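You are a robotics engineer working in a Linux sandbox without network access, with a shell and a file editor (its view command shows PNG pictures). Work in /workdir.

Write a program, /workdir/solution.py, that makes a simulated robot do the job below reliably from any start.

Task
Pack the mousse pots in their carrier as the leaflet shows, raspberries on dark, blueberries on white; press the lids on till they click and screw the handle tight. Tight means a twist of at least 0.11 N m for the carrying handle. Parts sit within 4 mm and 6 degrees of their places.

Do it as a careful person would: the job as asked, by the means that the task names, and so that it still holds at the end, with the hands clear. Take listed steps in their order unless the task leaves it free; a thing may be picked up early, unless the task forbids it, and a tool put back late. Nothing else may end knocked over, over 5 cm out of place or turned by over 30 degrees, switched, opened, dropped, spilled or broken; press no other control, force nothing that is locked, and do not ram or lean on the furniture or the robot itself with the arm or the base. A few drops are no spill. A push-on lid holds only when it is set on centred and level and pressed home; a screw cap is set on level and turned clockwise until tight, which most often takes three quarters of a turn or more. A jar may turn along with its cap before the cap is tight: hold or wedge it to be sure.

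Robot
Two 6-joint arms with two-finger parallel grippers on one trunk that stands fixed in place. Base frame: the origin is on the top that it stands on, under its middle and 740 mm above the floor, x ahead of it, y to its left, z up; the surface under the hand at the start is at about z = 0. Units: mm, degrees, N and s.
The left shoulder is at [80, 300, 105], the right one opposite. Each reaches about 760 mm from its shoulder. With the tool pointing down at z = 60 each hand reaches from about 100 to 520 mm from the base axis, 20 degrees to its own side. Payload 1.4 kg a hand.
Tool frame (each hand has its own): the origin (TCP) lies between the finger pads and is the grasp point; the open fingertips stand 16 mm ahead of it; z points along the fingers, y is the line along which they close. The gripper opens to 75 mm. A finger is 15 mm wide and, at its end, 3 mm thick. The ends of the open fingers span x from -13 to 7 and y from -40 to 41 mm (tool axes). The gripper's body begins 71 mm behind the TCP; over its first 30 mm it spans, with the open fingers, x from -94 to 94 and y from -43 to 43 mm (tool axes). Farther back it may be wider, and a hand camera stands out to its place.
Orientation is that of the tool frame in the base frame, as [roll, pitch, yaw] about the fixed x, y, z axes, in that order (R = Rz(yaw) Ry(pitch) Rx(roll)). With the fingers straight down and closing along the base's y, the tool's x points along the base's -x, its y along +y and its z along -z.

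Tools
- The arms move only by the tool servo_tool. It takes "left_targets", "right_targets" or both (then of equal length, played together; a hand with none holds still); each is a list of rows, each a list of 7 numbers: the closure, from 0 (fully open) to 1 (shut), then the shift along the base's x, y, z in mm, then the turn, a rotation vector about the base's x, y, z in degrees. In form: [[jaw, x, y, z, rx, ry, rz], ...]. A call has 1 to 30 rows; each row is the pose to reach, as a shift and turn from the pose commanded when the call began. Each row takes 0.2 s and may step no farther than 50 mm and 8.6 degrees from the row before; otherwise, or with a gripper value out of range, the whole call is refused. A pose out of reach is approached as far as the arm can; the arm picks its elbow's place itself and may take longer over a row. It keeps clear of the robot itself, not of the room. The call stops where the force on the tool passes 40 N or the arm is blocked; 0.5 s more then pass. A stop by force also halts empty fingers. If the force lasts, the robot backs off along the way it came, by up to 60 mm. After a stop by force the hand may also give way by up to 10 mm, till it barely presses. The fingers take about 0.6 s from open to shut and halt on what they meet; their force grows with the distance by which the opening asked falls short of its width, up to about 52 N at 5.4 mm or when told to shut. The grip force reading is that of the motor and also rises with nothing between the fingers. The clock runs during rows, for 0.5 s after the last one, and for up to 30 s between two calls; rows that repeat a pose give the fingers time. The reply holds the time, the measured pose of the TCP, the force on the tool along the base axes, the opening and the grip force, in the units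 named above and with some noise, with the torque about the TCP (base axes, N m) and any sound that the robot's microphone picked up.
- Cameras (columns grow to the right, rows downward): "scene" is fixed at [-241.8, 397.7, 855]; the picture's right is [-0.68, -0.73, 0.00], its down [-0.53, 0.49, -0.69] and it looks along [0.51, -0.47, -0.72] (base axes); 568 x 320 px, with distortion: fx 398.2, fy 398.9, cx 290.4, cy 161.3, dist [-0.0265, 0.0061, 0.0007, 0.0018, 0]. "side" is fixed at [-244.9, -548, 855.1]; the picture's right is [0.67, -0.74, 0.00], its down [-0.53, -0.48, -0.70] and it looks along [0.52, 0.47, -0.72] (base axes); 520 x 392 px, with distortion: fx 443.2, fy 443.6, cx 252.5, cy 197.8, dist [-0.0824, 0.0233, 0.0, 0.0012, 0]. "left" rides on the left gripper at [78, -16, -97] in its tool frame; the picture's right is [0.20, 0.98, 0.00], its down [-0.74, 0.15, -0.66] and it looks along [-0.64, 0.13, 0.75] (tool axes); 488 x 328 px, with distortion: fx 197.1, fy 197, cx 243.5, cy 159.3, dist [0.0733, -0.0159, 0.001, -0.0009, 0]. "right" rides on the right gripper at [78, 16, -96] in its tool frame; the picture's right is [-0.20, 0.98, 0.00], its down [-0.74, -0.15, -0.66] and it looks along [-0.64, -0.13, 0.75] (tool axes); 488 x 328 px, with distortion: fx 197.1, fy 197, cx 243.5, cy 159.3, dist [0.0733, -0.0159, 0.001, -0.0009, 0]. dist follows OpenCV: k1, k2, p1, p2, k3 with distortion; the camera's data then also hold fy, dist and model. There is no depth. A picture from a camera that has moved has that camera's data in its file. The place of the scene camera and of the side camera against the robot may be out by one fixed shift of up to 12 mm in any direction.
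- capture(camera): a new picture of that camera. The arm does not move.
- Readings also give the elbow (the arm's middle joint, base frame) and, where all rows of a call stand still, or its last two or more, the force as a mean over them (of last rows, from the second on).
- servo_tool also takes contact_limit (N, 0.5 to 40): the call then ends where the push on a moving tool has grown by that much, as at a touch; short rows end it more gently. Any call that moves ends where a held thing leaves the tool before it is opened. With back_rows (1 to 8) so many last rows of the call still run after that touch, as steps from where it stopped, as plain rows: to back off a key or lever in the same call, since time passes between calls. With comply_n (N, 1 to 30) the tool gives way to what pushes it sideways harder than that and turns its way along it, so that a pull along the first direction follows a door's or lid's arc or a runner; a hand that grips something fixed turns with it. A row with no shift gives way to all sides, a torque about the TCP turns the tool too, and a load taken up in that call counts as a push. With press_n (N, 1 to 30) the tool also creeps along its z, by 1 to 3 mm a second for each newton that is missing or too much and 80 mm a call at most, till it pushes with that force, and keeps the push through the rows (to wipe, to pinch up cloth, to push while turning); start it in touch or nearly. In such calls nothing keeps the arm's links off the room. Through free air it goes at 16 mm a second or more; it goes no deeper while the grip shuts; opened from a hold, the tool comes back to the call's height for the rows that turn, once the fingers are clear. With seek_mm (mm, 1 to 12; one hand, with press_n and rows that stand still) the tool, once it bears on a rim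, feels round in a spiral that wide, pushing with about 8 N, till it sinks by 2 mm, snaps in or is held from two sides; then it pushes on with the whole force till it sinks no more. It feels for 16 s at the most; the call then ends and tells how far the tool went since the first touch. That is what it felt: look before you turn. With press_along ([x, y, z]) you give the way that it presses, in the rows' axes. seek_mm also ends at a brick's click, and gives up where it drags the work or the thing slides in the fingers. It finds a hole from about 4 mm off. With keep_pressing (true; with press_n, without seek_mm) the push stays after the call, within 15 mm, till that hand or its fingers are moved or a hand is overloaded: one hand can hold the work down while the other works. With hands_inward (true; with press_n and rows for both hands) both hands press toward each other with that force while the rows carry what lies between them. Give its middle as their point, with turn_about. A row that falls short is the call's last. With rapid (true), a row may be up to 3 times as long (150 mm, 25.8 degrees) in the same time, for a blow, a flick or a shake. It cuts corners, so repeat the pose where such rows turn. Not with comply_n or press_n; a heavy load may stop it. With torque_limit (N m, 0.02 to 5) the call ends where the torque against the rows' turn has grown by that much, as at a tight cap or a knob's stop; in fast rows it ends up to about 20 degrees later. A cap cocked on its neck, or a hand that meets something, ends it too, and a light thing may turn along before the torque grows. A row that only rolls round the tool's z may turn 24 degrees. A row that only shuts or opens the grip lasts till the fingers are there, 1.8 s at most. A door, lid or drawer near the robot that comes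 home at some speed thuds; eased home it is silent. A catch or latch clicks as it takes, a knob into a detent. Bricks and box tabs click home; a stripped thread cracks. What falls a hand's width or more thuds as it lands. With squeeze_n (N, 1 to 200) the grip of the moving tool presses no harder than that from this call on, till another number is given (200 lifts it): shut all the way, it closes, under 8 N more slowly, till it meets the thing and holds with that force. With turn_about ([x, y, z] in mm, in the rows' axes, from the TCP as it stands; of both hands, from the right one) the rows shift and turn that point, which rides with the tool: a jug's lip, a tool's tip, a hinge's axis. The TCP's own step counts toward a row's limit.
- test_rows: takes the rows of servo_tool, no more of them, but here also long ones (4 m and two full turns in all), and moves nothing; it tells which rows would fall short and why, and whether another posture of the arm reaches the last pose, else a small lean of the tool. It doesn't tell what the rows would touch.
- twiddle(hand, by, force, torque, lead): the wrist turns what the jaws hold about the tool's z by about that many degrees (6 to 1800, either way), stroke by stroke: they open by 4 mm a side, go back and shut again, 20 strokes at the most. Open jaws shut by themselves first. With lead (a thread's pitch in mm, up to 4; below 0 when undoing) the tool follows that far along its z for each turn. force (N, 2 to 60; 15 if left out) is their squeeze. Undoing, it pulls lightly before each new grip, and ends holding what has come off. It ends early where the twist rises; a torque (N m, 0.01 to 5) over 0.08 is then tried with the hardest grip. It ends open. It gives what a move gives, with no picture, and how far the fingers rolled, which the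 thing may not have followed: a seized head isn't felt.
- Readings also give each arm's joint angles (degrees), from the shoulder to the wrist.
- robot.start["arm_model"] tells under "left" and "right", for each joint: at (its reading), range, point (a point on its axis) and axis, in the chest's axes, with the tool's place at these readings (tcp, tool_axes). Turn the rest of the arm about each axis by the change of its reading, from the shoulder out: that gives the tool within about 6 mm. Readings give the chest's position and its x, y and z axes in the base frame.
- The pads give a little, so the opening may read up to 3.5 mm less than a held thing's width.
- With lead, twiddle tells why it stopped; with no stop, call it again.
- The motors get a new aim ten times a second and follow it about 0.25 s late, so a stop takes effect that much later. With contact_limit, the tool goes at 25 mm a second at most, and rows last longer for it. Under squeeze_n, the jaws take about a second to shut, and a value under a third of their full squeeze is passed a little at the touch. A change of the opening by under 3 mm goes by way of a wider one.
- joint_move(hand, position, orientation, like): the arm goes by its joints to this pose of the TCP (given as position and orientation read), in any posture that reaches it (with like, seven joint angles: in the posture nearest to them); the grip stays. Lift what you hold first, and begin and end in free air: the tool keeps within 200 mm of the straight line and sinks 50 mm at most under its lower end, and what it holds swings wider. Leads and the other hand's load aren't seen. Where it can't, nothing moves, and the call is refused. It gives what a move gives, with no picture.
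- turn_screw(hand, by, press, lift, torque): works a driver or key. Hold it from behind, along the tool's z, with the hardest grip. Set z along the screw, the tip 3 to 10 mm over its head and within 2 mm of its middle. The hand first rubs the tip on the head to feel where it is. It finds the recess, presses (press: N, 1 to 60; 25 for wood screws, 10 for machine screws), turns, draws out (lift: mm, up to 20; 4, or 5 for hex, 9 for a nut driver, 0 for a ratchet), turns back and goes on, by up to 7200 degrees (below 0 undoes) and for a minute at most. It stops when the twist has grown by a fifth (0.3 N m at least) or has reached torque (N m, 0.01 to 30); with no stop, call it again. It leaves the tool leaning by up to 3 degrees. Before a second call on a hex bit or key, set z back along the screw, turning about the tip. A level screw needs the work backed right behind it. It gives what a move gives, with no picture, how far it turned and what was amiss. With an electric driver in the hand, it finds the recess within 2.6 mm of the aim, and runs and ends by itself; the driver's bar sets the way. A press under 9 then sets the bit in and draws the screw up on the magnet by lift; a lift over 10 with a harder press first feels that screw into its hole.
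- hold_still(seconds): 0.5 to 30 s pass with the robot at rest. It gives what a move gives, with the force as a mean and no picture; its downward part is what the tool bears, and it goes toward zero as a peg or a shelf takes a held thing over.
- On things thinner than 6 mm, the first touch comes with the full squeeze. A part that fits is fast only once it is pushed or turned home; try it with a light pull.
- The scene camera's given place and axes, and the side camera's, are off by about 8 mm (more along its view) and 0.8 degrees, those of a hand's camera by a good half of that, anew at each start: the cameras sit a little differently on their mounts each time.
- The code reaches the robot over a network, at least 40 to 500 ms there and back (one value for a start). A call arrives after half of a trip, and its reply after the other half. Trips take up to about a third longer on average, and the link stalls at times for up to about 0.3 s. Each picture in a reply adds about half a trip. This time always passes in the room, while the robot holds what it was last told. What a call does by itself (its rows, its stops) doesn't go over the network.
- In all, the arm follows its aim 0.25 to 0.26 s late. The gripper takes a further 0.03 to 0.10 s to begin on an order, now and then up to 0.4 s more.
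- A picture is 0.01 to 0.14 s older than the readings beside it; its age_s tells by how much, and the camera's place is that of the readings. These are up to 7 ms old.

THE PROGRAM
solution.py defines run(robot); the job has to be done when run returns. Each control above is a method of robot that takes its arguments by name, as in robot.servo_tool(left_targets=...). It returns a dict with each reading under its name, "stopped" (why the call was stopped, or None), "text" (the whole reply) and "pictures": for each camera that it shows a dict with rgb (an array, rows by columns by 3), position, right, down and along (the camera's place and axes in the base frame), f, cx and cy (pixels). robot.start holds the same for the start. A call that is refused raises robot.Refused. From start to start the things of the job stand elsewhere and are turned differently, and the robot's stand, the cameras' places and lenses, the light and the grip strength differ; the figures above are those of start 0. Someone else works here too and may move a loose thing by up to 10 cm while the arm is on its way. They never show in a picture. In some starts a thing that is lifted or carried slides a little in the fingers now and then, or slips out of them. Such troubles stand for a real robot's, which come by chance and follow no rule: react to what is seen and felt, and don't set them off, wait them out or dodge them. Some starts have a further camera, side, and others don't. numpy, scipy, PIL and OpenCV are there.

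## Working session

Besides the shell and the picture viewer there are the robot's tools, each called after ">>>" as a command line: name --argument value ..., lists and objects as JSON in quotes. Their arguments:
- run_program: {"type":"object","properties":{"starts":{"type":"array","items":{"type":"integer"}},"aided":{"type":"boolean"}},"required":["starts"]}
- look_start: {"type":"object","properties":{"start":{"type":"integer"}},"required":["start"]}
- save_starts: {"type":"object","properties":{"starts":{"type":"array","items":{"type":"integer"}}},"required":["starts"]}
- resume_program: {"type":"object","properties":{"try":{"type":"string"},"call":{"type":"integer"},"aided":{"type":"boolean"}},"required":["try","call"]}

Start 0 reads:
time_s: 0.0
left_position: [397.4, 295.7, 111.8]
left_orientation: [-179.6, -0.8, -180.0]
left_ft_force: [0.3, 0.0, -0.2]
left_torque: [-0.03, -0.05, -0.01]
left_grip_width: 75.0
left_gripper_force: 0.0
left_joint angles: [0.5, 25.3, 0.0, 76.7, 78.8, 89.6, 0.5]
left_elbow: [193.0, 299.0, 344.0]
right_position: [396.3, -296.2, 124.2]
right_orientation: [179.7, -1.3, 179.9]
right_ft_force: [0.1, -0.2, -0.4]
right_torque: [0.0, -0.01, -0.02]
right_grip_width: 75.0
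right_gripper_force: 0.1
right_joint angles: [0.4, 25.7, 0.0, 73.4, 82.2, 89.7, 0.5]
right_elbow: [194.9, -298.9, 343.0]
chest position: [0.1, -0.1, 105.0]
chest axes: [[1.0, 0.0, 0.0], [0.0, 1.0, 0.0], [0.0, 0.0, 1.0]]
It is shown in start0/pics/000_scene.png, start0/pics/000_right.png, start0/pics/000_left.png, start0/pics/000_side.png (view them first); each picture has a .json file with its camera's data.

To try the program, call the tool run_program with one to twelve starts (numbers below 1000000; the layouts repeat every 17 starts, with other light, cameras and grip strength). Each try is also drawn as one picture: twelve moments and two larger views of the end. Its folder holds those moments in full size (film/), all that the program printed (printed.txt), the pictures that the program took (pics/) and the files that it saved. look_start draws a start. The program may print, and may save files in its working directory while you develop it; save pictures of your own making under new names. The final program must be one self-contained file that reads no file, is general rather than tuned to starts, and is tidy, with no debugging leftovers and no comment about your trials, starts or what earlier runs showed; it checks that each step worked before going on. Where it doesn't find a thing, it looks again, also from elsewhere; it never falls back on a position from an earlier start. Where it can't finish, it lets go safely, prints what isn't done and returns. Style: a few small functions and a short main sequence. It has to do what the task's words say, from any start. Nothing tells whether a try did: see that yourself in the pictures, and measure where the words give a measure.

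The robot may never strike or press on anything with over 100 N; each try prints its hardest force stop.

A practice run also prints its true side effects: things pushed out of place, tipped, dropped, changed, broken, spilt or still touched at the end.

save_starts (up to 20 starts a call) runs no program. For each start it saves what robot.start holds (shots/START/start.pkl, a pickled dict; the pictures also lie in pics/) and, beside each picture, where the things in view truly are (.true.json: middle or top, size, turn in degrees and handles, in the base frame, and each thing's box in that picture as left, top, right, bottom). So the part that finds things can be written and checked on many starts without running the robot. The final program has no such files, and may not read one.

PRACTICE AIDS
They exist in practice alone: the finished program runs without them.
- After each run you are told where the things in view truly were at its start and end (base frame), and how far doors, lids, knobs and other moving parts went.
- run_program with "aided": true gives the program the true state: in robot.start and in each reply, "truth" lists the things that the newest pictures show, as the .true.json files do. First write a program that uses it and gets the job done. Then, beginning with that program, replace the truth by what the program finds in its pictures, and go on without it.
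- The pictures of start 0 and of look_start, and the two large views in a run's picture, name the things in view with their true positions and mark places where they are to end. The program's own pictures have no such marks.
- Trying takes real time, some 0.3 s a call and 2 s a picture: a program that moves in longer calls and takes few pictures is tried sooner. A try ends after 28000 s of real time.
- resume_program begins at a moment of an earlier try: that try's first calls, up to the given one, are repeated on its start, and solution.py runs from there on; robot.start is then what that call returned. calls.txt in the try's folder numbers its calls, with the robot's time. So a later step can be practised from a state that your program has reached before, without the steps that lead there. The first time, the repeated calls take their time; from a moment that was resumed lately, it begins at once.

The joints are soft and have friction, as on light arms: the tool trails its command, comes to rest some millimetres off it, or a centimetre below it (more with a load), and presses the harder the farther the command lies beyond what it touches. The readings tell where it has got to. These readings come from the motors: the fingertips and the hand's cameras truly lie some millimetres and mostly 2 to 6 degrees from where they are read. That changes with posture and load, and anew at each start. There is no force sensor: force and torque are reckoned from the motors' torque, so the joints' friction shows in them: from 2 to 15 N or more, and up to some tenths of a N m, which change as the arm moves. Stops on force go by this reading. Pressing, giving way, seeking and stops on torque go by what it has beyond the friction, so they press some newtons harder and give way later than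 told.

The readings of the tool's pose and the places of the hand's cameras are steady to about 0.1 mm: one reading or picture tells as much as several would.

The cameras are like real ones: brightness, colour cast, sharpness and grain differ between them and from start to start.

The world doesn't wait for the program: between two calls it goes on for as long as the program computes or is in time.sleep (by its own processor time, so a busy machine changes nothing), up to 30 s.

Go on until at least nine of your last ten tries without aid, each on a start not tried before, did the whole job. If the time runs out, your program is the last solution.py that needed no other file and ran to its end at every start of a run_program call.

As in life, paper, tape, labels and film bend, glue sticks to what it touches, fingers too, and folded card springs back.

```bash
cd /workdir; ls -laR . | head -50; for f in start0/pics/*.json; do echo $f; cat $f; echo; done; nproc; free -g; python3 -c "import cv2,scipy,numpy,sys;print(cv2.__version__,scipy.__version__,numpy.__version__,sys.version)"
```

```text
.:
total 16
drwxr-xr-x  4 agent agent 4096 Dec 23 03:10 .
drwxr-xr-x 22 root  root  4096 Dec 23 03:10 ..
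drwxr-xr-x  2 agent agent 4096 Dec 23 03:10 pics
drwxr-xr-x  3 agent agent 4096 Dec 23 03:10 start0

./pics:
total 8
drwxr-xr-x 2 agent agent 4096 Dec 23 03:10 .
drwxr-xr-x 4 agent agent 4096 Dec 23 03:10 ..

./start0:
total 12
drwxr-xr-x 3 agent agent 4096 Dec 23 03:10 .
drwxr-xr-x 4 agent agent 4096 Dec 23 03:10 ..
drwxr-xr-x 2 agent agent 4096 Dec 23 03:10 pics

./start0/pics:
total 1024
drwxr-xr-x 2 agent agent   4096 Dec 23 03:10 .
drwxr-xr-x 3 agent agent   4096 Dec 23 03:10 ..
-rw-r--r-- 1 agent agent    273 Jan  1  1970 000_left.json
-rw-r--r-- 1 agent agent 187070 Jan  1  1970 000_left.png
-rw-r--r-- 1 agent agent    274 Jan  1  1970 000_right.json
-rw-r--r-- 1 agent agent 230205 Jan  1  1970 000_right.png
-rw-r--r-- 1 agent agent    273 Jan  1  1970 000_scene.json
-rw-r--r-- 1 agent agent 296780 Jan  1  1970 000_scene.png
-rw-r--r-- 1 agent agent    272 Jan  1  1970 000_side.json
-rw-r--r-- 1 agent agent 299036 Jan  1  1970 000_side.png
start0/pics/000_left.json
{"position": [320.4, 280.2, 210.3], "right": [-0.203, 0.9792, -0.0042], "down": [0.7464, 0.1575, 0.6466], "along": [0.6338, 0.1281, -0.7628], "f": 197.1, "cx": 243.5, "cy": 159.3, "fy": 197.0, "dist": [0.0733, -0.0159, 0.001, -0.0009, 0], "model": "radial", "age_s": 0.041}
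start0/pics/000_right.json
{"position": [319.3, -282.3, 221.9], "right": [0.2042, 0.9789, 0.0001], "down": [0.7521, -0.157, 0.6401], "along": [0.6266, -0.1307, -0.7682], "f": 197.1, "cx": 243.5, "cy": 159.3, "fy": 197.0, "dist": [0.0733, -0.0159, 0.001, -0.0009, 0], "model": "radial", "age_s": 0.025}
start0/pics/000_scene.json
{"position": [-241.8, 397.7, 855.0], "right": [-0.6806, -0.7326, 0.0], "down": [-0.53, 0.4924, -0.6904], "along": [0.5058, -0.4699, -0.7235], "f": 398.2, "cx": 290.4, "cy": 161.3, "fy": 398.9, "dist": [-0.0265, 0.0061, 0.0007, 0.0018, 0], "model": "radial", "age_s": 0.075}
start0/pics/000_side.json
{"position": [-244.9, -548.0, 855.1], "right": [0.6712, -0.7413, 0.0], "down": [-0.5316, -0.4814, -0.6969], "along": [0.5166, 0.4678, -0.7172], "f": 443.2, "cx": 252.5, "cy": 197.8, "fy": 443.6, "dist": [-0.0824, 0.0233, 0.0, 0.0012, 0], "model": "radial", "age_s": 0.095}
2
               total        used        free      shared  buff/cache   available
Mem:               3           0           3           0           0           3
Swap:              0           0           0
4.12.0 1.16.1 2.3.5 3.13.15 (main, Aug  5 2026, 12:25:43) [GCC 15.3.0]
```

View /workdir/start0/pics/000_scene.png

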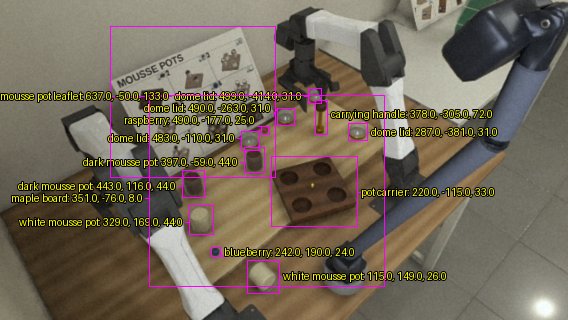

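View /workdir/start0/pics/000_right.png

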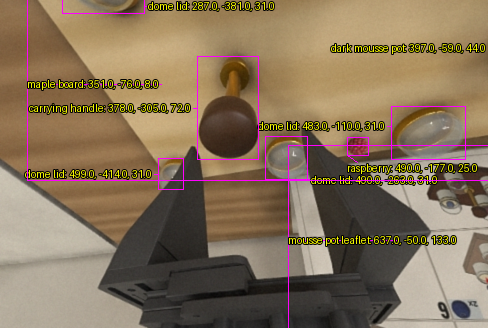

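View /workdir/start0/pics/000_left.png

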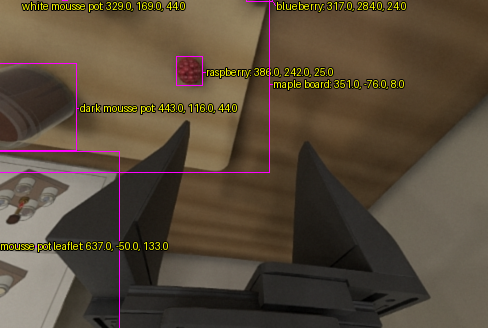

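View /workdir/start0/pics/000_side.png

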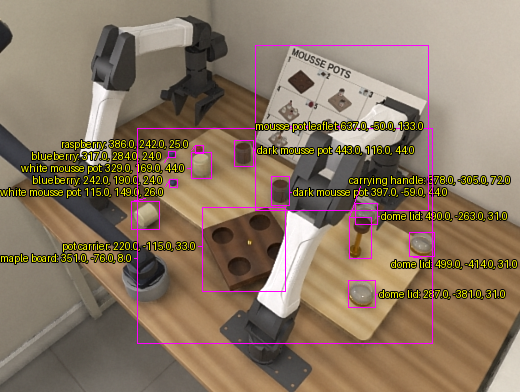

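>>> save_starts --starts '[0,1,2,3,4,5,6,7,8,9,10,11,12,13,14,15,16,17,18,19]'

```text
shots/0: start.pkl, pics/000_scene.true.json, pics/000_right.true.json, pics/000_left.true.json, pics/000_side.true.json
shots/1: start.pkl, pics/000_scene.true.json, pics/000_right.true.json, pics/000_left.true.json, pics/000_side.true.json
shots/2: start.pkl, pics/000_scene.true.json, pics/000_right.true.json, pics/000_left.true.json, pics/000_side.true.json
shots/3: start.pkl, pics/000_scene.true.json, pics/000_right.true.json, pics/000_left.true.json, pics/000_side.true.json
shots/4: start.pkl, pics/000_scene.true.json, pics/000_right.true.json, pics/000_left.true.json, pics/000_side.true.json
shots/5: start.pkl, pics/000_scene.true.json, pics/000_right.true.json, pics/000_left.true.json, pics/000_side.true.json
shots/6: start.pkl, pics/000_scene.true.json, pics/000_right.true.json, pics/000_left.true.json, pics/000_side.true.json
shots/7: start.pkl, pics/000_scene.true.json, pics/000_right.true.json, pics/000_left.true.json, pics/000_side.true.json
shots/8: start.pkl, pics/000_scene.true.json, pics/000_right.true.json, pics/000_left.true.json, pics/000_side.true.json
shots/9: start.pkl, pics/000_scene.true.json, pics/000_right.true.json, pics/000_left.true.json, pics/000_side.true.json
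shots/10: start.pkl, pics/000_scene.true.json, pics/000_right.true.json, pics/000_left.true.json, pics/000_side.true.json
shots/11: start.pkl, pics/000_scene.true.json, pics/000_right.true.json, pics/000_left.true.json, pics/000_side.true.json
shots/12: start.pkl, pics/000_scene.true.json, pics/000_right.true.json, pics/000_left.true.json, pics/000_side.true.json
shots/13: start.pkl, pics/000_scene.true.json, pics/000_right.true.json, pics/000_left.true.json, pics/000_side.true.json
shots/14: start.pkl, pics/000_scene.true.json, pics/000_right.true.json, pics/000_left.true.json, pics/000_side.true.json
shots/15: start.pkl, pics/000_scene.true.json, pics/000_right.true.json, pics/000_left.true.json, pics/000_side.true.json
shots/16: start.pkl, pics/000_scene.true.json, pics/000_right.true.json, pics/000_left.true.json, pics/000_side.true.json
shots/17: start.pkl, pics/000_scene.true.json, pics/000_right.true.json, pics/000_left.true.json, pics/000_side.true.json
shots/18: start.pkl, pics/000_scene.true.json, pics/000_right.true.json, pics/000_left.true.json, pics/000_side.true.json
shots/19: start.pkl, pics/000_scene.true.json, pics/000_right.true.json, pics/000_left.true.json, pics/000_side.true.json
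```

```bash
cd /workdir; ls -R shots/0; for c in scene side left right; do cat shots/0/pics/000_$c.true.json; echo; done; python3 -c "
import pickle
d=pickle.load(open('shots/0/start.pkl','rb'))
for k,v in d.items():
    if k=='pictures':
        for c,p in v.items(): print(c,{a:(b if a!='rgb' else (b.shape,b.dtype)) for a,b in p.items()})
    else: print(k,v)
"
```

```text
shots/0:
pics
start.pkl

shots/0/pics:
000_left.json
000_left.png
000_left.true.json
000_right.json
000_right.png
000_right.true.json
000_scene.json
000_scene.png
000_scene.true.json
000_side.json
000_side.png
000_side.true.json
{"time_s": 0.0, "things": [{"name": "pot carrier", "centre": [220.0, -115.0, 33.0], "size": [176.0, 176.0, 36.0], "yaw": -113.0, "tilt": 0, "foot_top_z": [15.0, 51.0], "box": [271, 156, 357, 226]}, {"name": "dark mousse pot", "centre": [443.0, 116.0, 44.0], "size": [53.0, 53.0, 58.0], "yaw": -54.0, "tilt": 0, "foot_top_z": [15.0, 73.0], "box": [182, 170, 204, 197]}, {"name": "raspberry", "centre": [386.0, 242.0, 25.0], "size": [22.0, 22.0, 20.0], "yaw": -23.0, "tilt": 0, "foot_top_z": [15.0, 36.0]}, {"name": "white mousse pot", "centre": [115.0, 149.0, 26.0], "size": [53.0, 53.0, 58.0], "yaw": 85.0, "tilt": 88, "foot_top_z": [-11.0, 62.0], "box": [247, 260, 279, 293]}, {"name": "blueberry", "centre": [317.0, 284.0, 24.0], "size": [21.0, 21.0, 17.0], "yaw": 116.0, "tilt": 0, "foot_top_z": [15.0, 32.0]}, {"name": "white mousse pot", "centre": [329.0, 169.0, 44.0], "size": [53.0, 53.0, 58.0], "yaw": -59.0, "tilt": 0, "foot_top_z": [15.0, 73.0], "box": [189, 205, 213, 234]}, {"name": "blueberry", "centre": [242.0, 190.0, 24.0], "size": [21.0, 21.0, 17.0], "yaw": 178.0, "tilt": 0, "foot_top_z": [15.0, 32.0], "box": [211, 247, 220, 256]}, {"name": "dark mousse pot", "centre": [397.0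, -59.0, 44.0], "size": [53.0, 53.0, 58.0], "yaw": -4.0, "tilt": 0, "foot_top_z": [15.0, 73.0], "box": [244, 147, 264, 172]}, {"name": "raspberry", "centre": [490.0, -177.0, 25.0], "size": [22.0, 22.0, 20.0], "yaw": -174.0, "tilt": 0, "foot_top_z": [15.0, 36.0], "box": [261, 126, 269, 134]}, {"name": "dome lid", "centre": [490.0, -263.0, 31.0], "size": [54.0, 54.0, 32.0], "yaw": -108.0, "tilt": 0, "foot_top_z": [15.0, 47.0], "box": [277, 108, 294, 125]}, {"name": "dome lid", "centre": [483.0, -110.0, 31.0], "size": [54.0, 54.0, 32.0], "yaw": 54.0, "tilt": 0, "foot_top_z": [15.0, 47.0], "box": [241, 131, 259, 150]}, {"name": "dome lid", "centre": [499.0, -414.0, 31.0], "size": [54.0, 54.0, 32.0], "yaw": 30.0, "tilt": 0, "foot_top_z": [15.0, 47.0], "box": [308, 88, 321, 103]}, {"name": "dome lid", "centre": [287.0, -381.0, 31.0], "size": [54.0, 54.0, 32.0], "yaw": -133.0, "tilt": 0, "foot_top_z": [15.0, 47.0], "box": [348, 123, 367, 140]}, {"name": "carrying handle", "centre": [378.0, -305.0, 72.0], "size": [36.0, 36.0, 114.0], "yaw": 68.0, "tilt": 1, "foot_top_z": [15.0, 130.0], "box": [315, 100, 327, 134]}, {"name": "maple board", "centre": [351.0, -76.0, 8.0], "size": [740.0, 320.0, 15.0], "yaw": -89.0, "tilt": 0, "foot_top_z": [0.0, 15.0], "box": [149, 95, 384, 286]}, {"name": "mousse pot leaflet", "centre": [637.0, -50.0, 133.0], "size": [420.0, 193.0, 265.0], "yaw": -90.0, "tilt": 0, "foot_top_z": [0.0, 265.0], "box": [110, 26, 275, 177]}]}
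{"time_s": 0.0, "things": [{"name": "pot carrier", "centre": [220.0, -115.0, 33.0], "size": [176.0, 176.0, 36.0], "yaw": -113.0, "tilt": 0, "foot_top_z": [15.0, 51.0], "box": [202, 207, 285, 291]}, {"name": "dark mousse pot", "centre": [443.0, 116.0, 44.0], "size": [53.0, 53.0, 58.0], "yaw": -54.0, "tilt": 0, "foot_top_z": [15.0, 73.0], "box": [234, 140, 253, 166]}, {"name": "raspberry", "centre": [386.0, 242.0, 25.0], "size": [22.0, 22.0, 20.0], "yaw": -23.0, "tilt": 0, "foot_top_z": [15.0, 36.0], "box": [195, 145, 203, 153]}, {"name": "white mousse pot", "centre": [115.0, 149.0, 26.0], "size": [53.0, 53.0, 58.0], "yaw": 85.0, "tilt": 88, "foot_top_z": [-11.0, 62.0], "box": [131, 201, 159, 229]}, {"name": "blueberry", "centre": [317.0, 284.0, 24.0], "size": [21.0, 21.0, 17.0], "yaw": 116.0, "tilt": 0, "foot_top_z": [15.0, 32.0], "box": [168, 151, 175, 157]}, {"name": "white mousse pot", "centre": [329.0, 169.0, 44.0], "size": [53.0, 53.0, 58.0], "yaw": -59.0, "tilt": 0, "foot_top_z": [15.0, 73.0], "box": [191, 152, 211, 178]}, {"name": "blueberry", "centre": [242.0, 190.0, 24.0], "size": [21.0, 21.0, 17.0], "yaw": 178.0, "tilt": 0, "foot_top_z": [15.0, 32.0], "box": [169, 179, 177, 187]}, {"name": "dark mousse pot", "centre": [397.0, -59.0, 44.0], "size": [53.0, 53.0, 58.0], "yaw": -4.0, "tilt": 0, "foot_top_z": [15.0, 73.0], "box": [271, 176, 289, 205]}, {"name": "raspberry", "centre": [490.0, -177.0, 25.0], "size": [22.0, 22.0, 20.0], "yaw": -174.0, "tilt": 0, "foot_top_z": [15.0, 36.0]}, {"name": "dome lid", "centre": [490.0, -263.0, 31.0], "size": [54.0, 54.0, 32.0], "yaw": -108.0, "tilt": 0, "foot_top_z": [15.0, 47.0], "box": [355, 203, 377, 224]}, {"name": "dome lid", "centre": [483.0, -110.0, 31.0], "size": [54.0, 54.0, 32.0], "yaw": 54.0, "tilt": 0, "foot_top_z":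 [15.0, 47.0]}, {"name": "dome lid", "centre": [499.0, -414.0, 31.0], "size": [54.0, 54.0, 32.0], "yaw": 30.0, "tilt": 0, "foot_top_z": [15.0, 47.0], "box": [409, 232, 434, 256]}, {"name": "dome lid", "centre": [287.0, -381.0, 31.0], "size": [54.0, 54.0, 32.0], "yaw": -133.0, "tilt": 0, "foot_top_z": [15.0, 47.0], "box": [348, 280, 375, 307]}, {"name": "carrying handle", "centre": [378.0, -305.0, 72.0], "size": [36.0, 36.0, 114.0], "yaw": 68.0, "tilt": 1, "foot_top_z": [15.0, 130.0], "box": [349, 217, 371, 258]}, {"name": "maple board", "centre": [351.0, -76.0, 8.0], "size": [740.0, 320.0, 15.0], "yaw": -89.0, "tilt": 0, "foot_top_z": [0.0, 15.0], "box": [137, 128, 432, 343]}, {"name": "mousse pot leaflet", "centre": [637.0, -50.0, 133.0], "size": [420.0, 193.0, 265.0], "yaw": -90.0, "tilt": 0, "foot_top_z": [0.0, 265.0], "box": [255, 45, 428, 210]}]}
{"time_s": 0.0, "things": [{"name": "pot carrier", "centre": [220.0, -115.0, 33.0], "size": [176.0, 176.0, 36.0], "yaw": -113.0, "tilt": 0, "foot_top_z": [15.0, 51.0]}, {"name": "dark mousse pot", "centre": [443.0, 116.0, 44.0], "size": [53.0, 53.0, 58.0], "yaw": -54.0, "tilt": 0, "foot_top_z": [15.0, 73.0], "box": [-18, 63, 76, 150]}, {"name": "raspberry", "centre": [386.0, 242.0, 25.0], "size": [22.0, 22.0, 20.0], "yaw": -23.0, "tilt": 0, "foot_top_z": [15.0, 36.0], "box": [176, 56, 202, 85]}, {"name": "white mousse pot", "centre": [115.0, 149.0, 26.0], "size": [53.0, 53.0, 58.0], "yaw": 85.0, "tilt": 88, "foot_top_z": [-11.0, 62.0]}, {"name": "blueberry", "centre": [317.0, 284.0, 24.0], "size": [21.0, 21.0, 17.0], "yaw": 116.0, "tilt": 0, "foot_top_z": [15.0, 32.0], "box": [246, -10, 272, 1]}, {"name": "white mousse pot", "centre": [329.0, 169.0, 44.0], "size": [53.0, 53.0, 58.0], "yaw": -59.0, "tilt": 0, "foot_top_z": [15.0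, 73.0], "box": [22, -16, 113, -4]}, {"name": "blueberry", "centre": [242.0, 190.0, 24.0], "size": [21.0, 21.0, 17.0], "yaw": 178.0, "tilt": 0, "foot_top_z": [15.0, 32.0]}, {"name": "dark mousse pot", "centre": [397.0, -59.0, 44.0], "size": [53.0, 53.0, 58.0], "yaw": -4.0, "tilt": 0, "foot_top_z": [15.0, 73.0]}, {"name": "raspberry", "centre": [490.0, -177.0, 25.0], "size": [22.0, 22.0, 20.0], "yaw": -174.0, "tilt": 0, "foot_top_z": [15.0, 36.0]}, {"name": "dome lid", "centre": [490.0, -263.0, 31.0], "size": [54.0, 54.0, 32.0], "yaw": -108.0, "tilt": 0, "foot_top_z": [15.0, 47.0]}, {"name": "dome lid", "centre": [483.0, -110.0, 31.0], "size": [54.0, 54.0, 32.0], "yaw": 54.0, "tilt": 0, "foot_top_z": [15.0, 47.0]}, {"name": "dome lid", "centre": [499.0, -414.0, 31.0], "size": [54.0, 54.0, 32.0], "yaw": 30.0, "tilt": 0, "foot_top_z": [15.0, 47.0]}, {"name": "dome lid", "centre": [287.0, -381.0, 31.0], "size": [54.0, 54.0, 32.0], "yaw": -133.0, "tilt": 0, "foot_top_z": [15.0, 47.0]}, {"name": "carrying handle", "centre": [378.0, -305.0, 72.0], "size": [36.0, 36.0, 114.0], "yaw": 68.0, "tilt": 1, "foot_top_z": [15.0, 130.0]}, {"name": "maple board", "centre": [351.0, -76.0, 8.0], "size": [740.0, 320.0, 15.0], "yaw": -89.0, "tilt": 0, "foot_top_z": [0.0, 15.0], "box": [-19, -16, 269, 172]}, {"name": "mousse pot leaflet", "centre": [637.0, -50.0, 133.0], "size": [420.0, 193.0, 265.0], "yaw": -90.0, "tilt": 0, "foot_top_z": [0.0, 265.0], "box": [-20, 151, 119, 336]}]}
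{"time_s": 0.0, "things": [{"name": "pot carrier", "centre": [220.0, -115.0, 33.0], "size": [176.0, 176.0, 36.0], "yaw": -113.0, "tilt": 0, "foot_top_z": [15.0, 51.0]}, {"name": "dark mousse pot", "centre": [443.0, 116.0, 44.0], "size": [53.0, 53.0, 58.0], "yaw": -54.0, "tilt": 0, "foot_top_z": [15.0, 73.0]}, {"name": "raspberry", "centre": [386.0, 242.0, 25.0], "size": [22.0, 22.0, 20.0], "yaw": -23.0, "tilt": 0, "foot_top_z": [15.0, 36.0]}, {"name": "white mousse pot", "centre": [115.0, 149.0, 26.0], "size": [53.0, 53.0, 58.0], "yaw": 85.0, "tilt": 88, "foot_top_z": [-11.0, 62.0]}, {"name": "blueberry", "centre": [317.0, 284.0, 24.0], "size": [21.0, 21.0, 17.0], "yaw": 116.0, "tilt": 0, "foot_top_z": [15.0, 32.0]}, {"name": "white mousse pot", "centre": [329.0, 169.0, 44.0], "size": [53.0, 53.0, 58.0], "yaw": -59.0, "tilt": 0, "foot_top_z": [15.0, 73.0]}, {"name": "blueberry", "centre": [242.0, 190.0, 24.0], "size": [21.0, 21.0, 17.0], "yaw": 178.0, "tilt": 0, "foot_top_z": [15.0, 32.0]}, {"name": "dark mousse pot", "centre": [397.0, -59.0, 44.0], "size": [53.0, 53.0, 58.0], "yaw": -4.0, "tilt": 0, "foot_top_z": [15.0, 73.0], "box": [492, 29, 504, 64]}, {"name": "raspberry", "centre": [490.0, -177.0, 25.0], "size": [22.0, 22.0, 20.0], "yaw": -174.0, "tilt": 0, "foot_top_z": [15.0, 36.0], "box": [347, 137, 368, 155]}, {"name": "dome lid", "centre": [490.0, -263.0, 31.0], "size": [54.0, 54.0, 32.0], "yaw": -108.0, "tilt": 0, "foot_top_z": [15.0, 47.0], "box": [265, 136, 307, 179]}, {"name": "dome lid", "centre": [483.0, -110.0, 31.0], "size": [54.0, 54.0, 32.0], "yaw": 54.0, "tilt": 0, "foot_top_z": [15.0, 47.0], "box": [391, 106, 465, 159]}, {"name": "dome lid", "centre": [499.0, -414.0, 31.0], "size": [54.0, 54.0, 32.0], "yaw": 30.0, "tilt": 0, "foot_top_z": [15.0, 47.0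], "box": [158, 158, 183, 189]}, {"name": "dome lid", "centre": [287.0, -381.0, 31.0], "size": [54.0, 54.0, 32.0], "yaw": -133.0, "tilt": 0, "foot_top_z": [15.0, 47.0], "box": [62, -14, 144, 13]}, {"name": "carrying handle", "centre": [378.0, -305.0, 72.0], "size": [36.0, 36.0, 114.0], "yaw": 68.0, "tilt": 1, "foot_top_z": [15.0, 130.0], "box": [197, 56, 258, 159]}, {"name": "maple board", "centre": [351.0, -76.0, 8.0], "size": [740.0, 320.0, 15.0], "yaw": -89.0, "tilt": 0, "foot_top_z": [0.0, 15.0], "box": [27, -16, 504, 180]}, {"name": "mousse pot leaflet", "centre": [637.0, -50.0, 133.0], "size": [420.0, 193.0, 265.0], "yaw": -90.0, "tilt": 0, "foot_top_z": [0.0, 265.0], "box": [288, 145, 505, 336]}]}
stopped None
text time_s: 0.0
left_position: [397.4, 295.7, 111.8]
left_orientation: [-179.6, -0.8, -180.0]
left_ft_force: [0.3, 0.0, -0.2]
left_torque: [-0.03, -0.05, -0.01]
left_grip_width: 75.0
left_gripper_force: 0.0
left_joint angles: [0.5, 25.3, 0.0, 76.7, 78.8, 89.6, 0.5]
left_elbow: [193.0, 299.0, 344.0]
right_position: [396.3, -296.2, 124.2]
right_orientation: [179.7, -1.3, 179.9]
right_ft_force: [0.1, -0.2, -0.4]
right_torque: [0.0, -0.01, -0.02]
right_grip_width: 75.0
right_gripper_force: 0.1
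right_joint angles: [0.4, 25.7, 0.0, 73.4, 82.2, 89.7, 0.5]
right_elbow: [194.9, -298.9, 343.0]
chest position: [0.1, -0.1, 105.0]
chest axes: [[1.0, 0.0, 0.0], [0.0, 1.0, 0.0], [0.0, 0.0, 1.0]]
time_s 0.0
left_position [397.4, 295.7, 111.8]
left_orientation [-179.6, -0.8, -180.0]
left_ft_force [0.3, 0.0, -0.2]
left_torque [-0.03, -0.05, -0.01]
left_grip_width 75.0
left_gripper_force 0.0
left_joint angles [0.5, 25.3, 0.0, 76.7, 78.8, 89.6, 0.5]
left_elbow [193.0, 299.0, 344.0]
right_position [396.3, -296.2, 124.2]
right_orientation [179.7, -1.3, 179.9]
right_ft_force [0.1, -0.2, -0.4]
right_torque [0.0, -0.01, -0.02]
right_grip_width 75.0
right_gripper_force 0.1
right_joint angles [0.4, 25.7, 0.0, 73.4, 82.2, 89.7, 0.5]
right_elbow [194.9, -298.9, 343.0]
chest position [0.1, -0.1, 105.0]
chest axes [[1.0, 0.0, 0.0], [0.0, 1.0, 0.0], [0.0, 0.0, 1.0]]
scene {'position': array([-241.8,  397.7,  855. ]), 'right': array([-0.6806, -0.7326,  0.    ]), 'down': array([-0.53  ,  0.4924, -0.6904]), 'along': array([ 0.5058, -0.4699, -0.7235]), 'f': 398.2, 'cx': 290.4, 'cy': 161.3, 'fy': 398.9, 'dist': array([-0.0265,  0.0061,  0.0007,  0.0018,  0.    ]), 'model': 'radial', 'age_s': 0.075, 'rgb': ((320, 568, 3), dtype('uint8'))}
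right {'position': array([ 319.3, -282.3,  221.9]), 'right': array([2.042e-01, 9.789e-01, 1.000e-04]), 'down': array([ 0.7521, -0.157 ,  0.6401]), 'along': array([ 0.6266, -0.1307, -0.7682]), 'f': 197.1, 'cx': 243.5, 'cy': 159.3, 'fy': 197.0, 'dist': array([ 0.0733, -0.0159,  0.001 , -0.0009,  0.    ]), 'model': 'radial', 'age_s': 0.025, 'rgb': ((328, 488, 3), dtype('uint8'))}
left {'position': array([320.4, 280.2, 210.3]), 'right': array([-0.203 ,  0.9792, -0.0042]), 'down': array([0.7464, 0.1575, 0.6466]), 'along': array([ 0.6338,  0.1281, -0.7628]), 'f': 197.1, 'cx': 243.5, 'cy': 159.3, 'fy': 197.0, 'dist': array([ 0.0733, -0.0159,  0.001 , -0.0009,  0.    ]), 'model': 'radial', 'age_s': 0.041, 'rgb': ((328, 488, 3), dtype('uint8'))}
side {'position': array([-244.9, -548. ,  855.1]), 'right': array([ 0.6712, -0.7413,  0.    ]), 'down': array([-0.5316, -0.4814, -0.6969]), 'along': array([ 0.5166,  0.4678, -0.7172]), 'f': 443.2, 'cx': 252.5, 'cy': 197.8, 'fy': 443.6, 'dist': array([-0.0824,  0.0233,  0.    ,  0.0012,  0.    ]), 'model': 'radial', 'age_s': 0.095, 'rgb': ((392, 520, 3), dtype('uint8'))}
arm_model {'left': {'at': [0.49, 25.28, 0.0, 76.74, 78.8, 89.6, 0.49], 'range': [[-148.0, 173.0], [-88.0, 118.0], [0.0, 0.0], [2.0, 175.0], [-88.0, 88.0], [2.0, 178.0], [-118.0, 118.0]], 'point': [[60.0, 300.0, -40.9], [80.0, 299.8, 0.0], [80.0, 299.8, 0.0], [192.8, 298.8, 238.7], [444.9, 296.7, 246.4], [483.3, 296.4, 171.8], [443.3, 296.5, 137.1]], 'axis': [[0.0, 0.0, -1.0], [0.0085, 1.0, 0.0], [0.0, 0.0, 0.0], [0.0085, 1.0, 0.0], [0.0085, 1.0, 0.0], [0.9999, -0.0085, -0.0145], [0.0146, 0.0068, 0.9999]], 'slides': [False, False, False, False, False, False, False], 'tcp': [397.4, 295.6, 6.7], 'tool_axes': [[-0.9999, -0.0001, 0.0146], [-0.0002, 1.0, -0.0068], [-0.0146, -0.0068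, -0.9999]]}, 'right': {'at': [0.42, 25.71, 0.0, 73.41, 82.21, 89.72, 0.5], 'range': [[-148.0, 173.0], [-88.0, 118.0], [0.0, 0.0], [2.0, 175.0], [-88.0, 88.0], [2.0, 178.0], [-118.0, 118.0]], 'point': [[60.0, -300.0, -40.9], [80.0, -299.8, 0.0], [80.0, -299.8, 0.0], [194.5, -299.0, 237.9], [445.9, -297.2, 258.3], [483.7, -296.9, 183.5], [443.4, -297.0, 149.1]], 'axis': [[0.0, 0.0, 1.0], [-0.0073, 1.0, 0.0], [0.0, 0.0, 0.0], [-0.0073, 1.0, 0.0], [-0.0073, 1.0, 0.0], [-0.9997, -0.0073, 0.0231], [-0.0232, 0.0047, -0.9997]], 'slides': [False, False, False, False, False, False, False], 'tcp': [396.4, -296.3, 19.1], 'tool_axes': [[-0.9997, 0.0014, 0.0232], [0.0015, 1.0, 0.0047], [-0.0232, 0.0047, -0.9997]]}}
```

```bash
cd /workdir; mkdir -p tools v; cat > tools/lst.py <<'E'
import json,sys,glob
for s in map(int,sys.argv[1:]):
    d=json.load(open(f'shots/{s}/pics/000_scene.true.json'))
    print('== start',s, [f.split('_')[-1] for f in glob.glob(f'shots/{s}/pics/*.png')])
    for t in d['things']:
        print('  ',t['name'],t['centre'],t['size'],t['yaw'],t['tilt'],t['foot_top_z'],{k:v for k,v in t.items() if k not in('name','centre','size','yaw','tilt','foot_top_z','box')} or '', '' if 'box' in t else 'hidden')
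E
python3 tools/lst.py 1 2 3 4 5 6 17 18
cat > tools/mont.py <<'E'
import sys,cv2,numpy as np
out,cols,scale=sys.argv[1],int(sys.argv[2]),float(sys.argv[3])
ims=[]
for f in sys.argv[4:]:
    im=cv2.imread(f); im=cv2.resize(im,None,fx=scale,fy=scale,interpolation=cv2.INTER_CUBIC if scale>1 else cv2.INTER_AREA)
    cv2.putText(im,'/'.join(f.split('/')[-3:]).replace('pics/',''),(3,12),0,0.42,(0,255,255),1)
    ims.append(im)
h=max(i.shape[0] for i in ims);w=max(i.shape[1] for i in ims)
rows=(len(ims)+cols-1)//cols
M=np.zeros((rows*h,cols*w,3),np.uint8)
for k,i in enumerate(ims): M[k//cols*h:k//cols*h+i.shape[0],k%cols*w:k%cols*w+i.shape[1]]=i
cv2.imwrite(out,M)
E
python3 tools/mont.py v/a.png 3 1 shots/{0,1,2,3,4,5,6,7,8,9,10,11}/pics/000_scene.png;python3 tools/mont.py v/b.png 3 1 shots/{0,1,2,3,4,5,6,7,8}/pics/000_side.png
```

```text
== start 1 ['scene.png', 'left.png', 'right.png', 'side.png']
   pot carrier [364.0, -29.0, 33.0] [176.0, 176.0, 36.0] 93.0 0 [15.0, 51.0]  
   dark mousse pot [431.0, 106.0, 44.0] [53.0, 53.0, 58.0] -89.0 0 [15.0, 73.0]  
   raspberry [327.0, 149.0, 25.0] [22.0, 22.0, 20.0] 2.0 0 [15.0, 36.0]  
   white mousse pot [495.0, 216.0, 44.0] [53.0, 53.0, 58.0] 14.0 0 [15.0, 73.0]  hidden
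   blueberry [235.0, 22.0, 24.0] [21.0, 21.0, 17.0] 38.0 0 [15.0, 32.0]  
   white mousse pot [401.0, 333.0, 35.0] [53.0, 53.0, 58.0] -94.0 22 [-2.0, 73.0]  
   blueberry [302.0, 342.0, 9.0] [21.0, 21.0, 17.0] 35.0 0 [0.0, 17.0]  
   dark mousse pot [220.0, 299.0, 44.0] [53.0, 53.0, 58.0] -67.0 0 [15.0, 73.0]  
   raspberry [156.0, 6.0, 10.0] [22.0, 22.0, 20.0] -138.0 0 [0.0, 21.0]  
   dome lid [248.0, -354.0, 31.0] [54.0, 54.0, 32.0] 88.0 0 [15.0, 47.0]  
   dome lid [456.0, -202.0, 31.0] [54.0, 54.0, 32.0] -13.0 0 [15.0, 47.0]  
   dome lid [380.0, -259.0, 31.0] [54.0, 54.0, 32.0] 92.0 0 [15.0, 47.0]  
   dome lid [198.0, -63.0, 31.0] [54.0, 54.0, 32.0] -23.0 0 [15.0, 47.0]  
   carrying handle [390.0, -350.0, 72.0] [36.0, 36.0, 114.0] 26.0 0 [15.0, 129.0]  
   maple board [353.0, -65.0, 8.0] [740.0, 320.0, 15.0] -89.0 0 [0.0, 15.0]  
   mousse pot leaflet [631.0, -115.0, 133.0] [420.0, 193.0, 265.0] -90.0 0 [0.0, 265.0]  
== start 2 ['scene.png', 'left.png', 'right.png', 'side.png']
   pot carrier [235.0, -225.0, 33.0] [176.0, 176.0, 36.0] 171.0 0 [15.0, 51.0]  
   dark mousse pot [317.0, 129.0, 44.0] [53.0, 53.0, 58.0] 83.0 0 [15.0, 73.0]  
   raspberry [215.0, 31.0, 25.0] [22.0, 22.0, 20.0] -115.0 0 [15.0, 36.0]  
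   white mousse pot [436.0, 299.0, 44.0] [53.0, 53.0, 58.0] -44.0 0 [15.0, 73.0]  
   blueberry [317.0, 258.0, 24.0] [21.0, 21.0, 17.0] 3.0 0 [15.0, 32.0]  
   white mousse pot [169.0, 257.0, 35.0] [53.0, 53.0, 58.0] 38.0 22 [-5.0, 76.0]  
   blueberry [279.0, 345.0, 9.0] [21.0, 21.0, 17.0] 45.0 180 [0.0, 17.0]  
   dark mousse pot [141.0, 164.0, 26.0] [53.0, 53.0, 58.0] 104.0 88 [-6.0, 57.0]  
   raspberry [494.0, -26.0, 25.0] [22.0, 22.0, 20.0] 139.0 0 [15.0, 36.0]  
   dome lid [203.0, -73.0, 31.0] [54.0, 54.0, 32.0] 107.0 0 [15.0, 47.0]  
   dome lid [346.0, -428.0, 31.0] [54.0, 54.0, 32.0] 173.0 0 [15.0, 47.0]  
   dome lid [487.0, -105.0, 31.0] [54.0, 54.0, 32.0] 145.0 0 [15.0, 47.0]  
   dome lid [239.0, -396.0, 31.0] [54.0, 54.0, 32.0] -159.0 0 [15.0, 47.0]  
   carrying handle [453.0, -223.0, 72.0] [36.0, 36.0, 114.0] -17.0 0 [15.0, 129.0]  
   maple board [358.0, -70.0, 8.0] [740.0, 320.0, 15.0] -90.0 0 [0.0, 15.0]  
   mousse pot leaflet [642.0, -60.0, 133.0] [420.0, 193.0, 265.0] -90.0 0 [0.0, 265.0]  
== start 3 ['scene.png', 'left.png', 'right.png', 'side.png']
   pot carrier [315.0, 29.0, 33.0] [176.0, 176.0, 36.0] 175.0 0 [15.0, 51.0]  
   dark mousse pot [474.0, 50.0, 44.0] [53.0, 53.0, 58.0] 73.0 0 [15.0, 73.0]  
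   raspberry [449.0, 165.0, 25.0] [22.0, 22.0, 20.0] 151.0 0 [15.0, 36.0]  hidden
   white mousse pot [316.0, 371.0, 44.0] [53.0, 53.0, 58.0] 75.0 0 [15.0, 73.0]  
   blueberry [325.0, 273.0, 24.0] [21.0, 21.0, 17.0] -7.0 0 [15.0, 32.0]  
   white mousse pot [500.0, 357.0, 44.0] [53.0, 53.0, 58.0] 172.0 0 [15.0, 73.0]  
   blueberry [405.0, 276.0, 24.0] [21.0, 21.0, 17.0] 48.0 0 [15.0, 32.0]  
   dark mousse pot [159.0, 200.0, 29.0] [53.0, 53.0, 58.0] -131.0 0 [0.0, 58.0]  
   dome lid [317.0, -251.0, 31.0] [54.0, 54.0, 32.0] 6.0 0 [15.0, 47.0]  
   dome lid [470.0, -310.0, 31.0] [54.0, 54.0, 32.0] -85.0 0 [15.0, 47.0]  
   dome lid [172.0, 18.0, 24.0] [54.0, 54.0, 32.0] 67.0 20 [-3.0, 51.0]  
   dome lid [480.0, -151.0, 31.0] [54.0, 54.0, 32.0] -120.0 0 [15.0, 47.0]  
   carrying handle [170.0, -83.0, 57.0] [36.0, 36.0, 114.0] 130.0 0 [0.0, 114.0]  
   maple board [353.0, 40.0, 8.0] [740.0, 320.0, 15.0] -90.0 0 [0.0, 15.0]  
   mousse pot leaflet [636.0, 20.0, 133.0] [420.0, 193.0, 265.0] -89.0 0 [0.0, 265.0]  
== start 4 ['scene.png', 'left.png', 'right.png', 'side.png']
   pot carrier [409.0, -57.0, 33.0] [176.0, 176.0, 36.0] -101.0 0 [15.0, 51.0]  
   dark mousse pot [486.0, -212.0, 44.0] [53.0, 53.0, 58.0] -176.0 0 [15.0, 73.0]  
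   raspberry [263.0, 19.0, 25.0] [22.0, 22.0, 20.0] 86.0 0 [15.0, 36.0]  
   white mousse pot [467.0, 120.0, 44.0] [53.0, 53.0, 58.0] 113.0 0 [15.0, 73.0]  
   blueberry [494.0, 210.0, 24.0] [21.0, 21.0, 17.0] -177.0 0 [15.0, 32.0]  
   white mousse pot [379.0, 287.0, 44.0] [53.0, 53.0, 58.0] 130.0 0 [15.0, 73.0]  hidden
   blueberry [197.0, 164.0, 24.0] [21.0, 21.0, 17.0] -97.0 0 [15.0, 32.0]  
   dark mousse pot [289.0, 99.0, 44.0] [53.0, 53.0, 58.0] 29.0 0 [15.0, 73.0]  
   raspberry [273.0, -101.0, 25.0] [22.0, 22.0, 20.0] -63.0 0 [15.0, 36.0]  
   dome lid [267.0, -323.0, 31.0] [54.0, 54.0, 32.0] 30.0 0 [15.0, 47.0]  
   dome lid [558.0, -337.0, 16.0] [54.0, 54.0, 32.0] -2.0 0 [0.0, 32.0]  
   dome lid [242.0, -408.0, 31.0] [54.0, 54.0, 32.0] 29.0 0 [15.0, 47.0]  
   dome lid [195.0, -69.0, 31.0] [54.0, 54.0, 32.0] -143.0 0 [15.0, 47.0]  
   carrying handle [475.0, -383.0, 72.0] [36.0, 36.0, 114.0] 119.0 0 [15.0, 129.0]  
   maple board [353.0, -60.0, 8.0] [740.0, 320.0, 15.0] -90.0 0 [0.0, 15.0]  
   mousse pot leaflet [633.0, -23.0, 133.0] [420.0, 193.0, 265.0] -91.0 0 [0.0, 265.0]  
== start 5 ['scene.png', 'left.png', 'right.png', 'side.png']
   pot carrier [229.0, 226.0, 33.0] [176.0, 176.0, 36.0] -99.0 0 [15.0, 51.0]  
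   dark mousse pot [474.0, 367.0, 44.0] [53.0, 53.0, 58.0] -50.0 0 [15.0, 73.0]  
   raspberry [274.0, 532.0, 25.0] [22.0, 22.0, 20.0] -116.0 0 [15.0, 36.0]  
   white mousse pot [201.0, 401.0, 44.0] [53.0, 53.0, 58.0] -108.0 0 [15.0, 73.0]  
   blueberry [452.0, 582.0, 24.0] [21.0, 21.0, 17.0] 124.0 0 [15.0, 32.0]  hidden
   white mousse pot [196.0, 677.0, 26.0] [53.0, 53.0, 58.0] -168.0 88 [-11.0, 62.0]  
   blueberry [154.0, 511.0, 9.0] [21.0, 21.0, 17.0] 79.0 0 [0.0, 17.0]  
   dark mousse pot [391.0, 363.0, 44.0] [53.0, 53.0, 58.0] -169.0 0 [15.0, 73.0]  
   raspberry [355.0, 292.0, 25.0] [22.0, 22.0, 20.0] 166.0 0 [15.0, 36.0]  
   dome lid [481.0, 240.0, 31.0] [54.0, 54.0, 32.0] -4.0 0 [15.0, 47.0]  
   dome lid [373.0, -58.0, 31.0] [54.0, 54.0, 32.0] 139.0 0 [15.0, 47.0]  
   dome lid [556.0, -39.0, 16.0] [54.0, 54.0, 32.0] 113.0 0 [0.0, 32.0]  
   dome lid [179.0, -18.0, 26.0] [54.0, 54.0, 32.0] 58.0 27 [-5.0, 57.0]  
   carrying handle [490.0, 59.0, 72.0] [36.0, 36.0, 114.0] 81.0 0 [15.0, 129.0]  
   maple board [353.0, 240.0, 8.0] [740.0, 320.0, 15.0] -90.0 0 [0.0, 15.0]  
   mousse pot leaflet [633.0, 241.0, 133.0] [420.0, 193.0, 265.0] -89.0 0 [0.0, 265.0]  
== start 6 ['scene.png', 'left.png', 'right.png', 'side.png']
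   pot carrier [333.0, 40.0, 33.0] [176.0, 176.0, 36.0] -90.0 0 [15.0, 51.0]  
   dark mousse pot [311.0, 439.0, 35.0] [53.0, 53.0, 58.0] -8.0 21 [-3.0, 73.0]  
   raspberry [452.0, 246.0, 25.0] [22.0, 22.0, 20.0] -174.0 0 [15.0, 36.0]  
   white mousse pot [304.0, 335.0, 44.0] [53.0, 53.0, 58.0] 89.0 0 [15.0, 73.0]  
   blueberry [178.0, 150.0, 10.0] [21.0, 21.0, 17.0] 67.0 111 [-7.0, 26.0]  
   white mousse pot [206.0, 252.0, 44.0] [53.0, 53.0, 58.0] -91.0 0 [15.0, 73.0]  
   blueberry [297.0, 263.0, 24.0] [21.0, 21.0, 17.0] -16.0 0 [15.0, 32.0]  
   dark mousse pot [167.0, 37.0, 29.0] [53.0, 53.0, 58.0] 3.0 0 [0.0, 58.0]  
   raspberry [470.0, 180.0, 25.0] [22.0, 22.0, 20.0] 90.0 0 [15.0, 36.0]  
   dome lid [494.0, -221.0, 31.0] [54.0, 54.0, 32.0] -159.0 0 [15.0, 47.0]  
   dome lid [175.0, -203.0, 25.0] [54.0, 54.0, 32.0] 79.0 22 [-2.0, 52.0]  hidden
   dome lid [281.0, -309.0, 31.0] [54.0, 54.0, 32.0] 149.0 0 [15.0, 47.0]  
   dome lid [395.0, -281.0, 31.0] [54.0, 54.0, 32.0] 162.0 0 [15.0, 47.0]  
   carrying handle [505.0, -15.0, 72.0] [36.0, 36.0, 114.0] 156.0 0 [15.0, 129.0]  
   maple board [353.0, 40.0, 8.0] [740.0, 320.0, 15.0] -90.0 0 [0.0, 15.0]  
   mousse pot leaflet [652.0, 35.0, 133.0] [420.0, 193.0, 265.0] -90.0 0 [0.0, 265.0]  
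== start 17 ['scene.png', 'left.png', 'right.png', 'side.png']
   pot carrier [220.0, -115.0, 33.0] [176.0, 176.0, 36.0] -113.0 0 [15.0, 51.0]  
   dark mousse pot [443.0, 116.0, 44.0] [53.0, 53.0, 58.0] -54.0 0 [15.0, 73.0]  
   raspberry [386.0, 242.0, 25.0] [22.0, 22.0, 20.0] -23.0 0 [15.0, 36.0]  hidden
   white mousse pot [115.0, 149.0, 26.0] [53.0, 53.0, 58.0] 85.0 88 [-11.0, 62.0]  
   blueberry [317.0, 284.0, 24.0] [21.0, 21.0, 17.0] 116.0 0 [15.0, 32.0]  hidden
   white mousse pot [329.0, 169.0, 44.0] [53.0, 53.0, 58.0] -59.0 0 [15.0, 73.0]  
   blueberry [242.0, 190.0, 24.0] [21.0, 21.0, 17.0] 178.0 0 [15.0, 32.0]  
   dark mousse pot [397.0, -59.0, 44.0] [53.0, 53.0, 58.0] -4.0 0 [15.0, 73.0]  
   raspberry [490.0, -177.0, 25.0] [22.0, 22.0, 20.0] -174.0 0 [15.0, 36.0]  
   dome lid [490.0, -263.0, 31.0] [54.0, 54.0, 32.0] -108.0 0 [15.0, 47.0]  
   dome lid [483.0, -110.0, 31.0] [54.0, 54.0, 32.0] 54.0 0 [15.0, 47.0]  
   dome lid [499.0, -414.0, 31.0] [54.0, 54.0, 32.0] 30.0 0 [15.0, 47.0]  
   dome lid [287.0, -381.0, 31.0] [54.0, 54.0, 32.0] -133.0 0 [15.0, 47.0]  
   carrying handle [378.0, -309.0, 73.0] [36.0, 36.0, 114.0] 62.0 3 [15.0, 131.0]  
   maple board [351.0, -76.0, 8.0] [740.0, 320.0, 15.0] -89.0 0 [0.0, 15.0]  
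   mousse pot leaflet [637.0, -50.0, 133.0] [420.0, 193.0, 265.0] -90.0 0 [0.0, 265.0]  
== start 18 ['scene.png', 'left.png', 'right.png', 'side.png']
   pot carrier [364.0, -29.0, 33.0] [176.0, 176.0, 36.0] 93.0 0 [15.0, 51.0]  
   dark mousse pot [431.0, 106.0, 44.0] [53.0, 53.0, 58.0] -89.0 0 [15.0, 73.0]  
   raspberry [327.0, 149.0, 25.0] [22.0, 22.0, 20.0] 2.0 0 [15.0, 36.0]  
   white mousse pot [495.0, 216.0, 44.0] [53.0, 53.0, 58.0] 14.0 0 [15.0, 73.0]  
   blueberry [235.0, 22.0, 24.0] [21.0, 21.0, 17.0] 38.0 0 [15.0, 32.0]  
   white mousse pot [401.0, 333.0, 35.0] [53.0, 53.0, 58.0] -94.0 22 [-2.0, 73.0]  
   blueberry [302.0, 342.0, 9.0] [21.0, 21.0, 17.0] 35.0 0 [0.0, 17.0]  
   dark mousse pot [220.0, 299.0, 44.0] [53.0, 53.0, 58.0] -67.0 0 [15.0, 73.0]  
   raspberry [156.0, 6.0, 10.0] [22.0, 22.0, 20.0] -138.0 0 [0.0, 21.0]  
   dome lid [248.0, -354.0, 31.0] [54.0, 54.0, 32.0] 88.0 0 [15.0, 47.0]  
   dome lid [456.0, -202.0, 31.0] [54.0, 54.0, 32.0] -13.0 0 [15.0, 47.0]  
   dome lid [380.0, -259.0, 31.0] [54.0, 54.0, 32.0] 92.0 0 [15.0, 47.0]  
   dome lid [198.0, -63.0, 31.0] [54.0, 54.0, 32.0] -23.0 0 [15.0, 47.0]  
   carrying handle [390.0, -350.0, 72.0] [36.0, 36.0, 114.0] 26.0 0 [15.0, 129.0]  
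   maple board [353.0, -65.0, 8.0] [740.0, 320.0, 15.0] -89.0 0 [0.0, 15.0]  
   mousse pot leaflet [631.0, -115.0, 133.0] [420.0, 193.0, 265.0] -90.0 0 [0.0, 265.0]  
```

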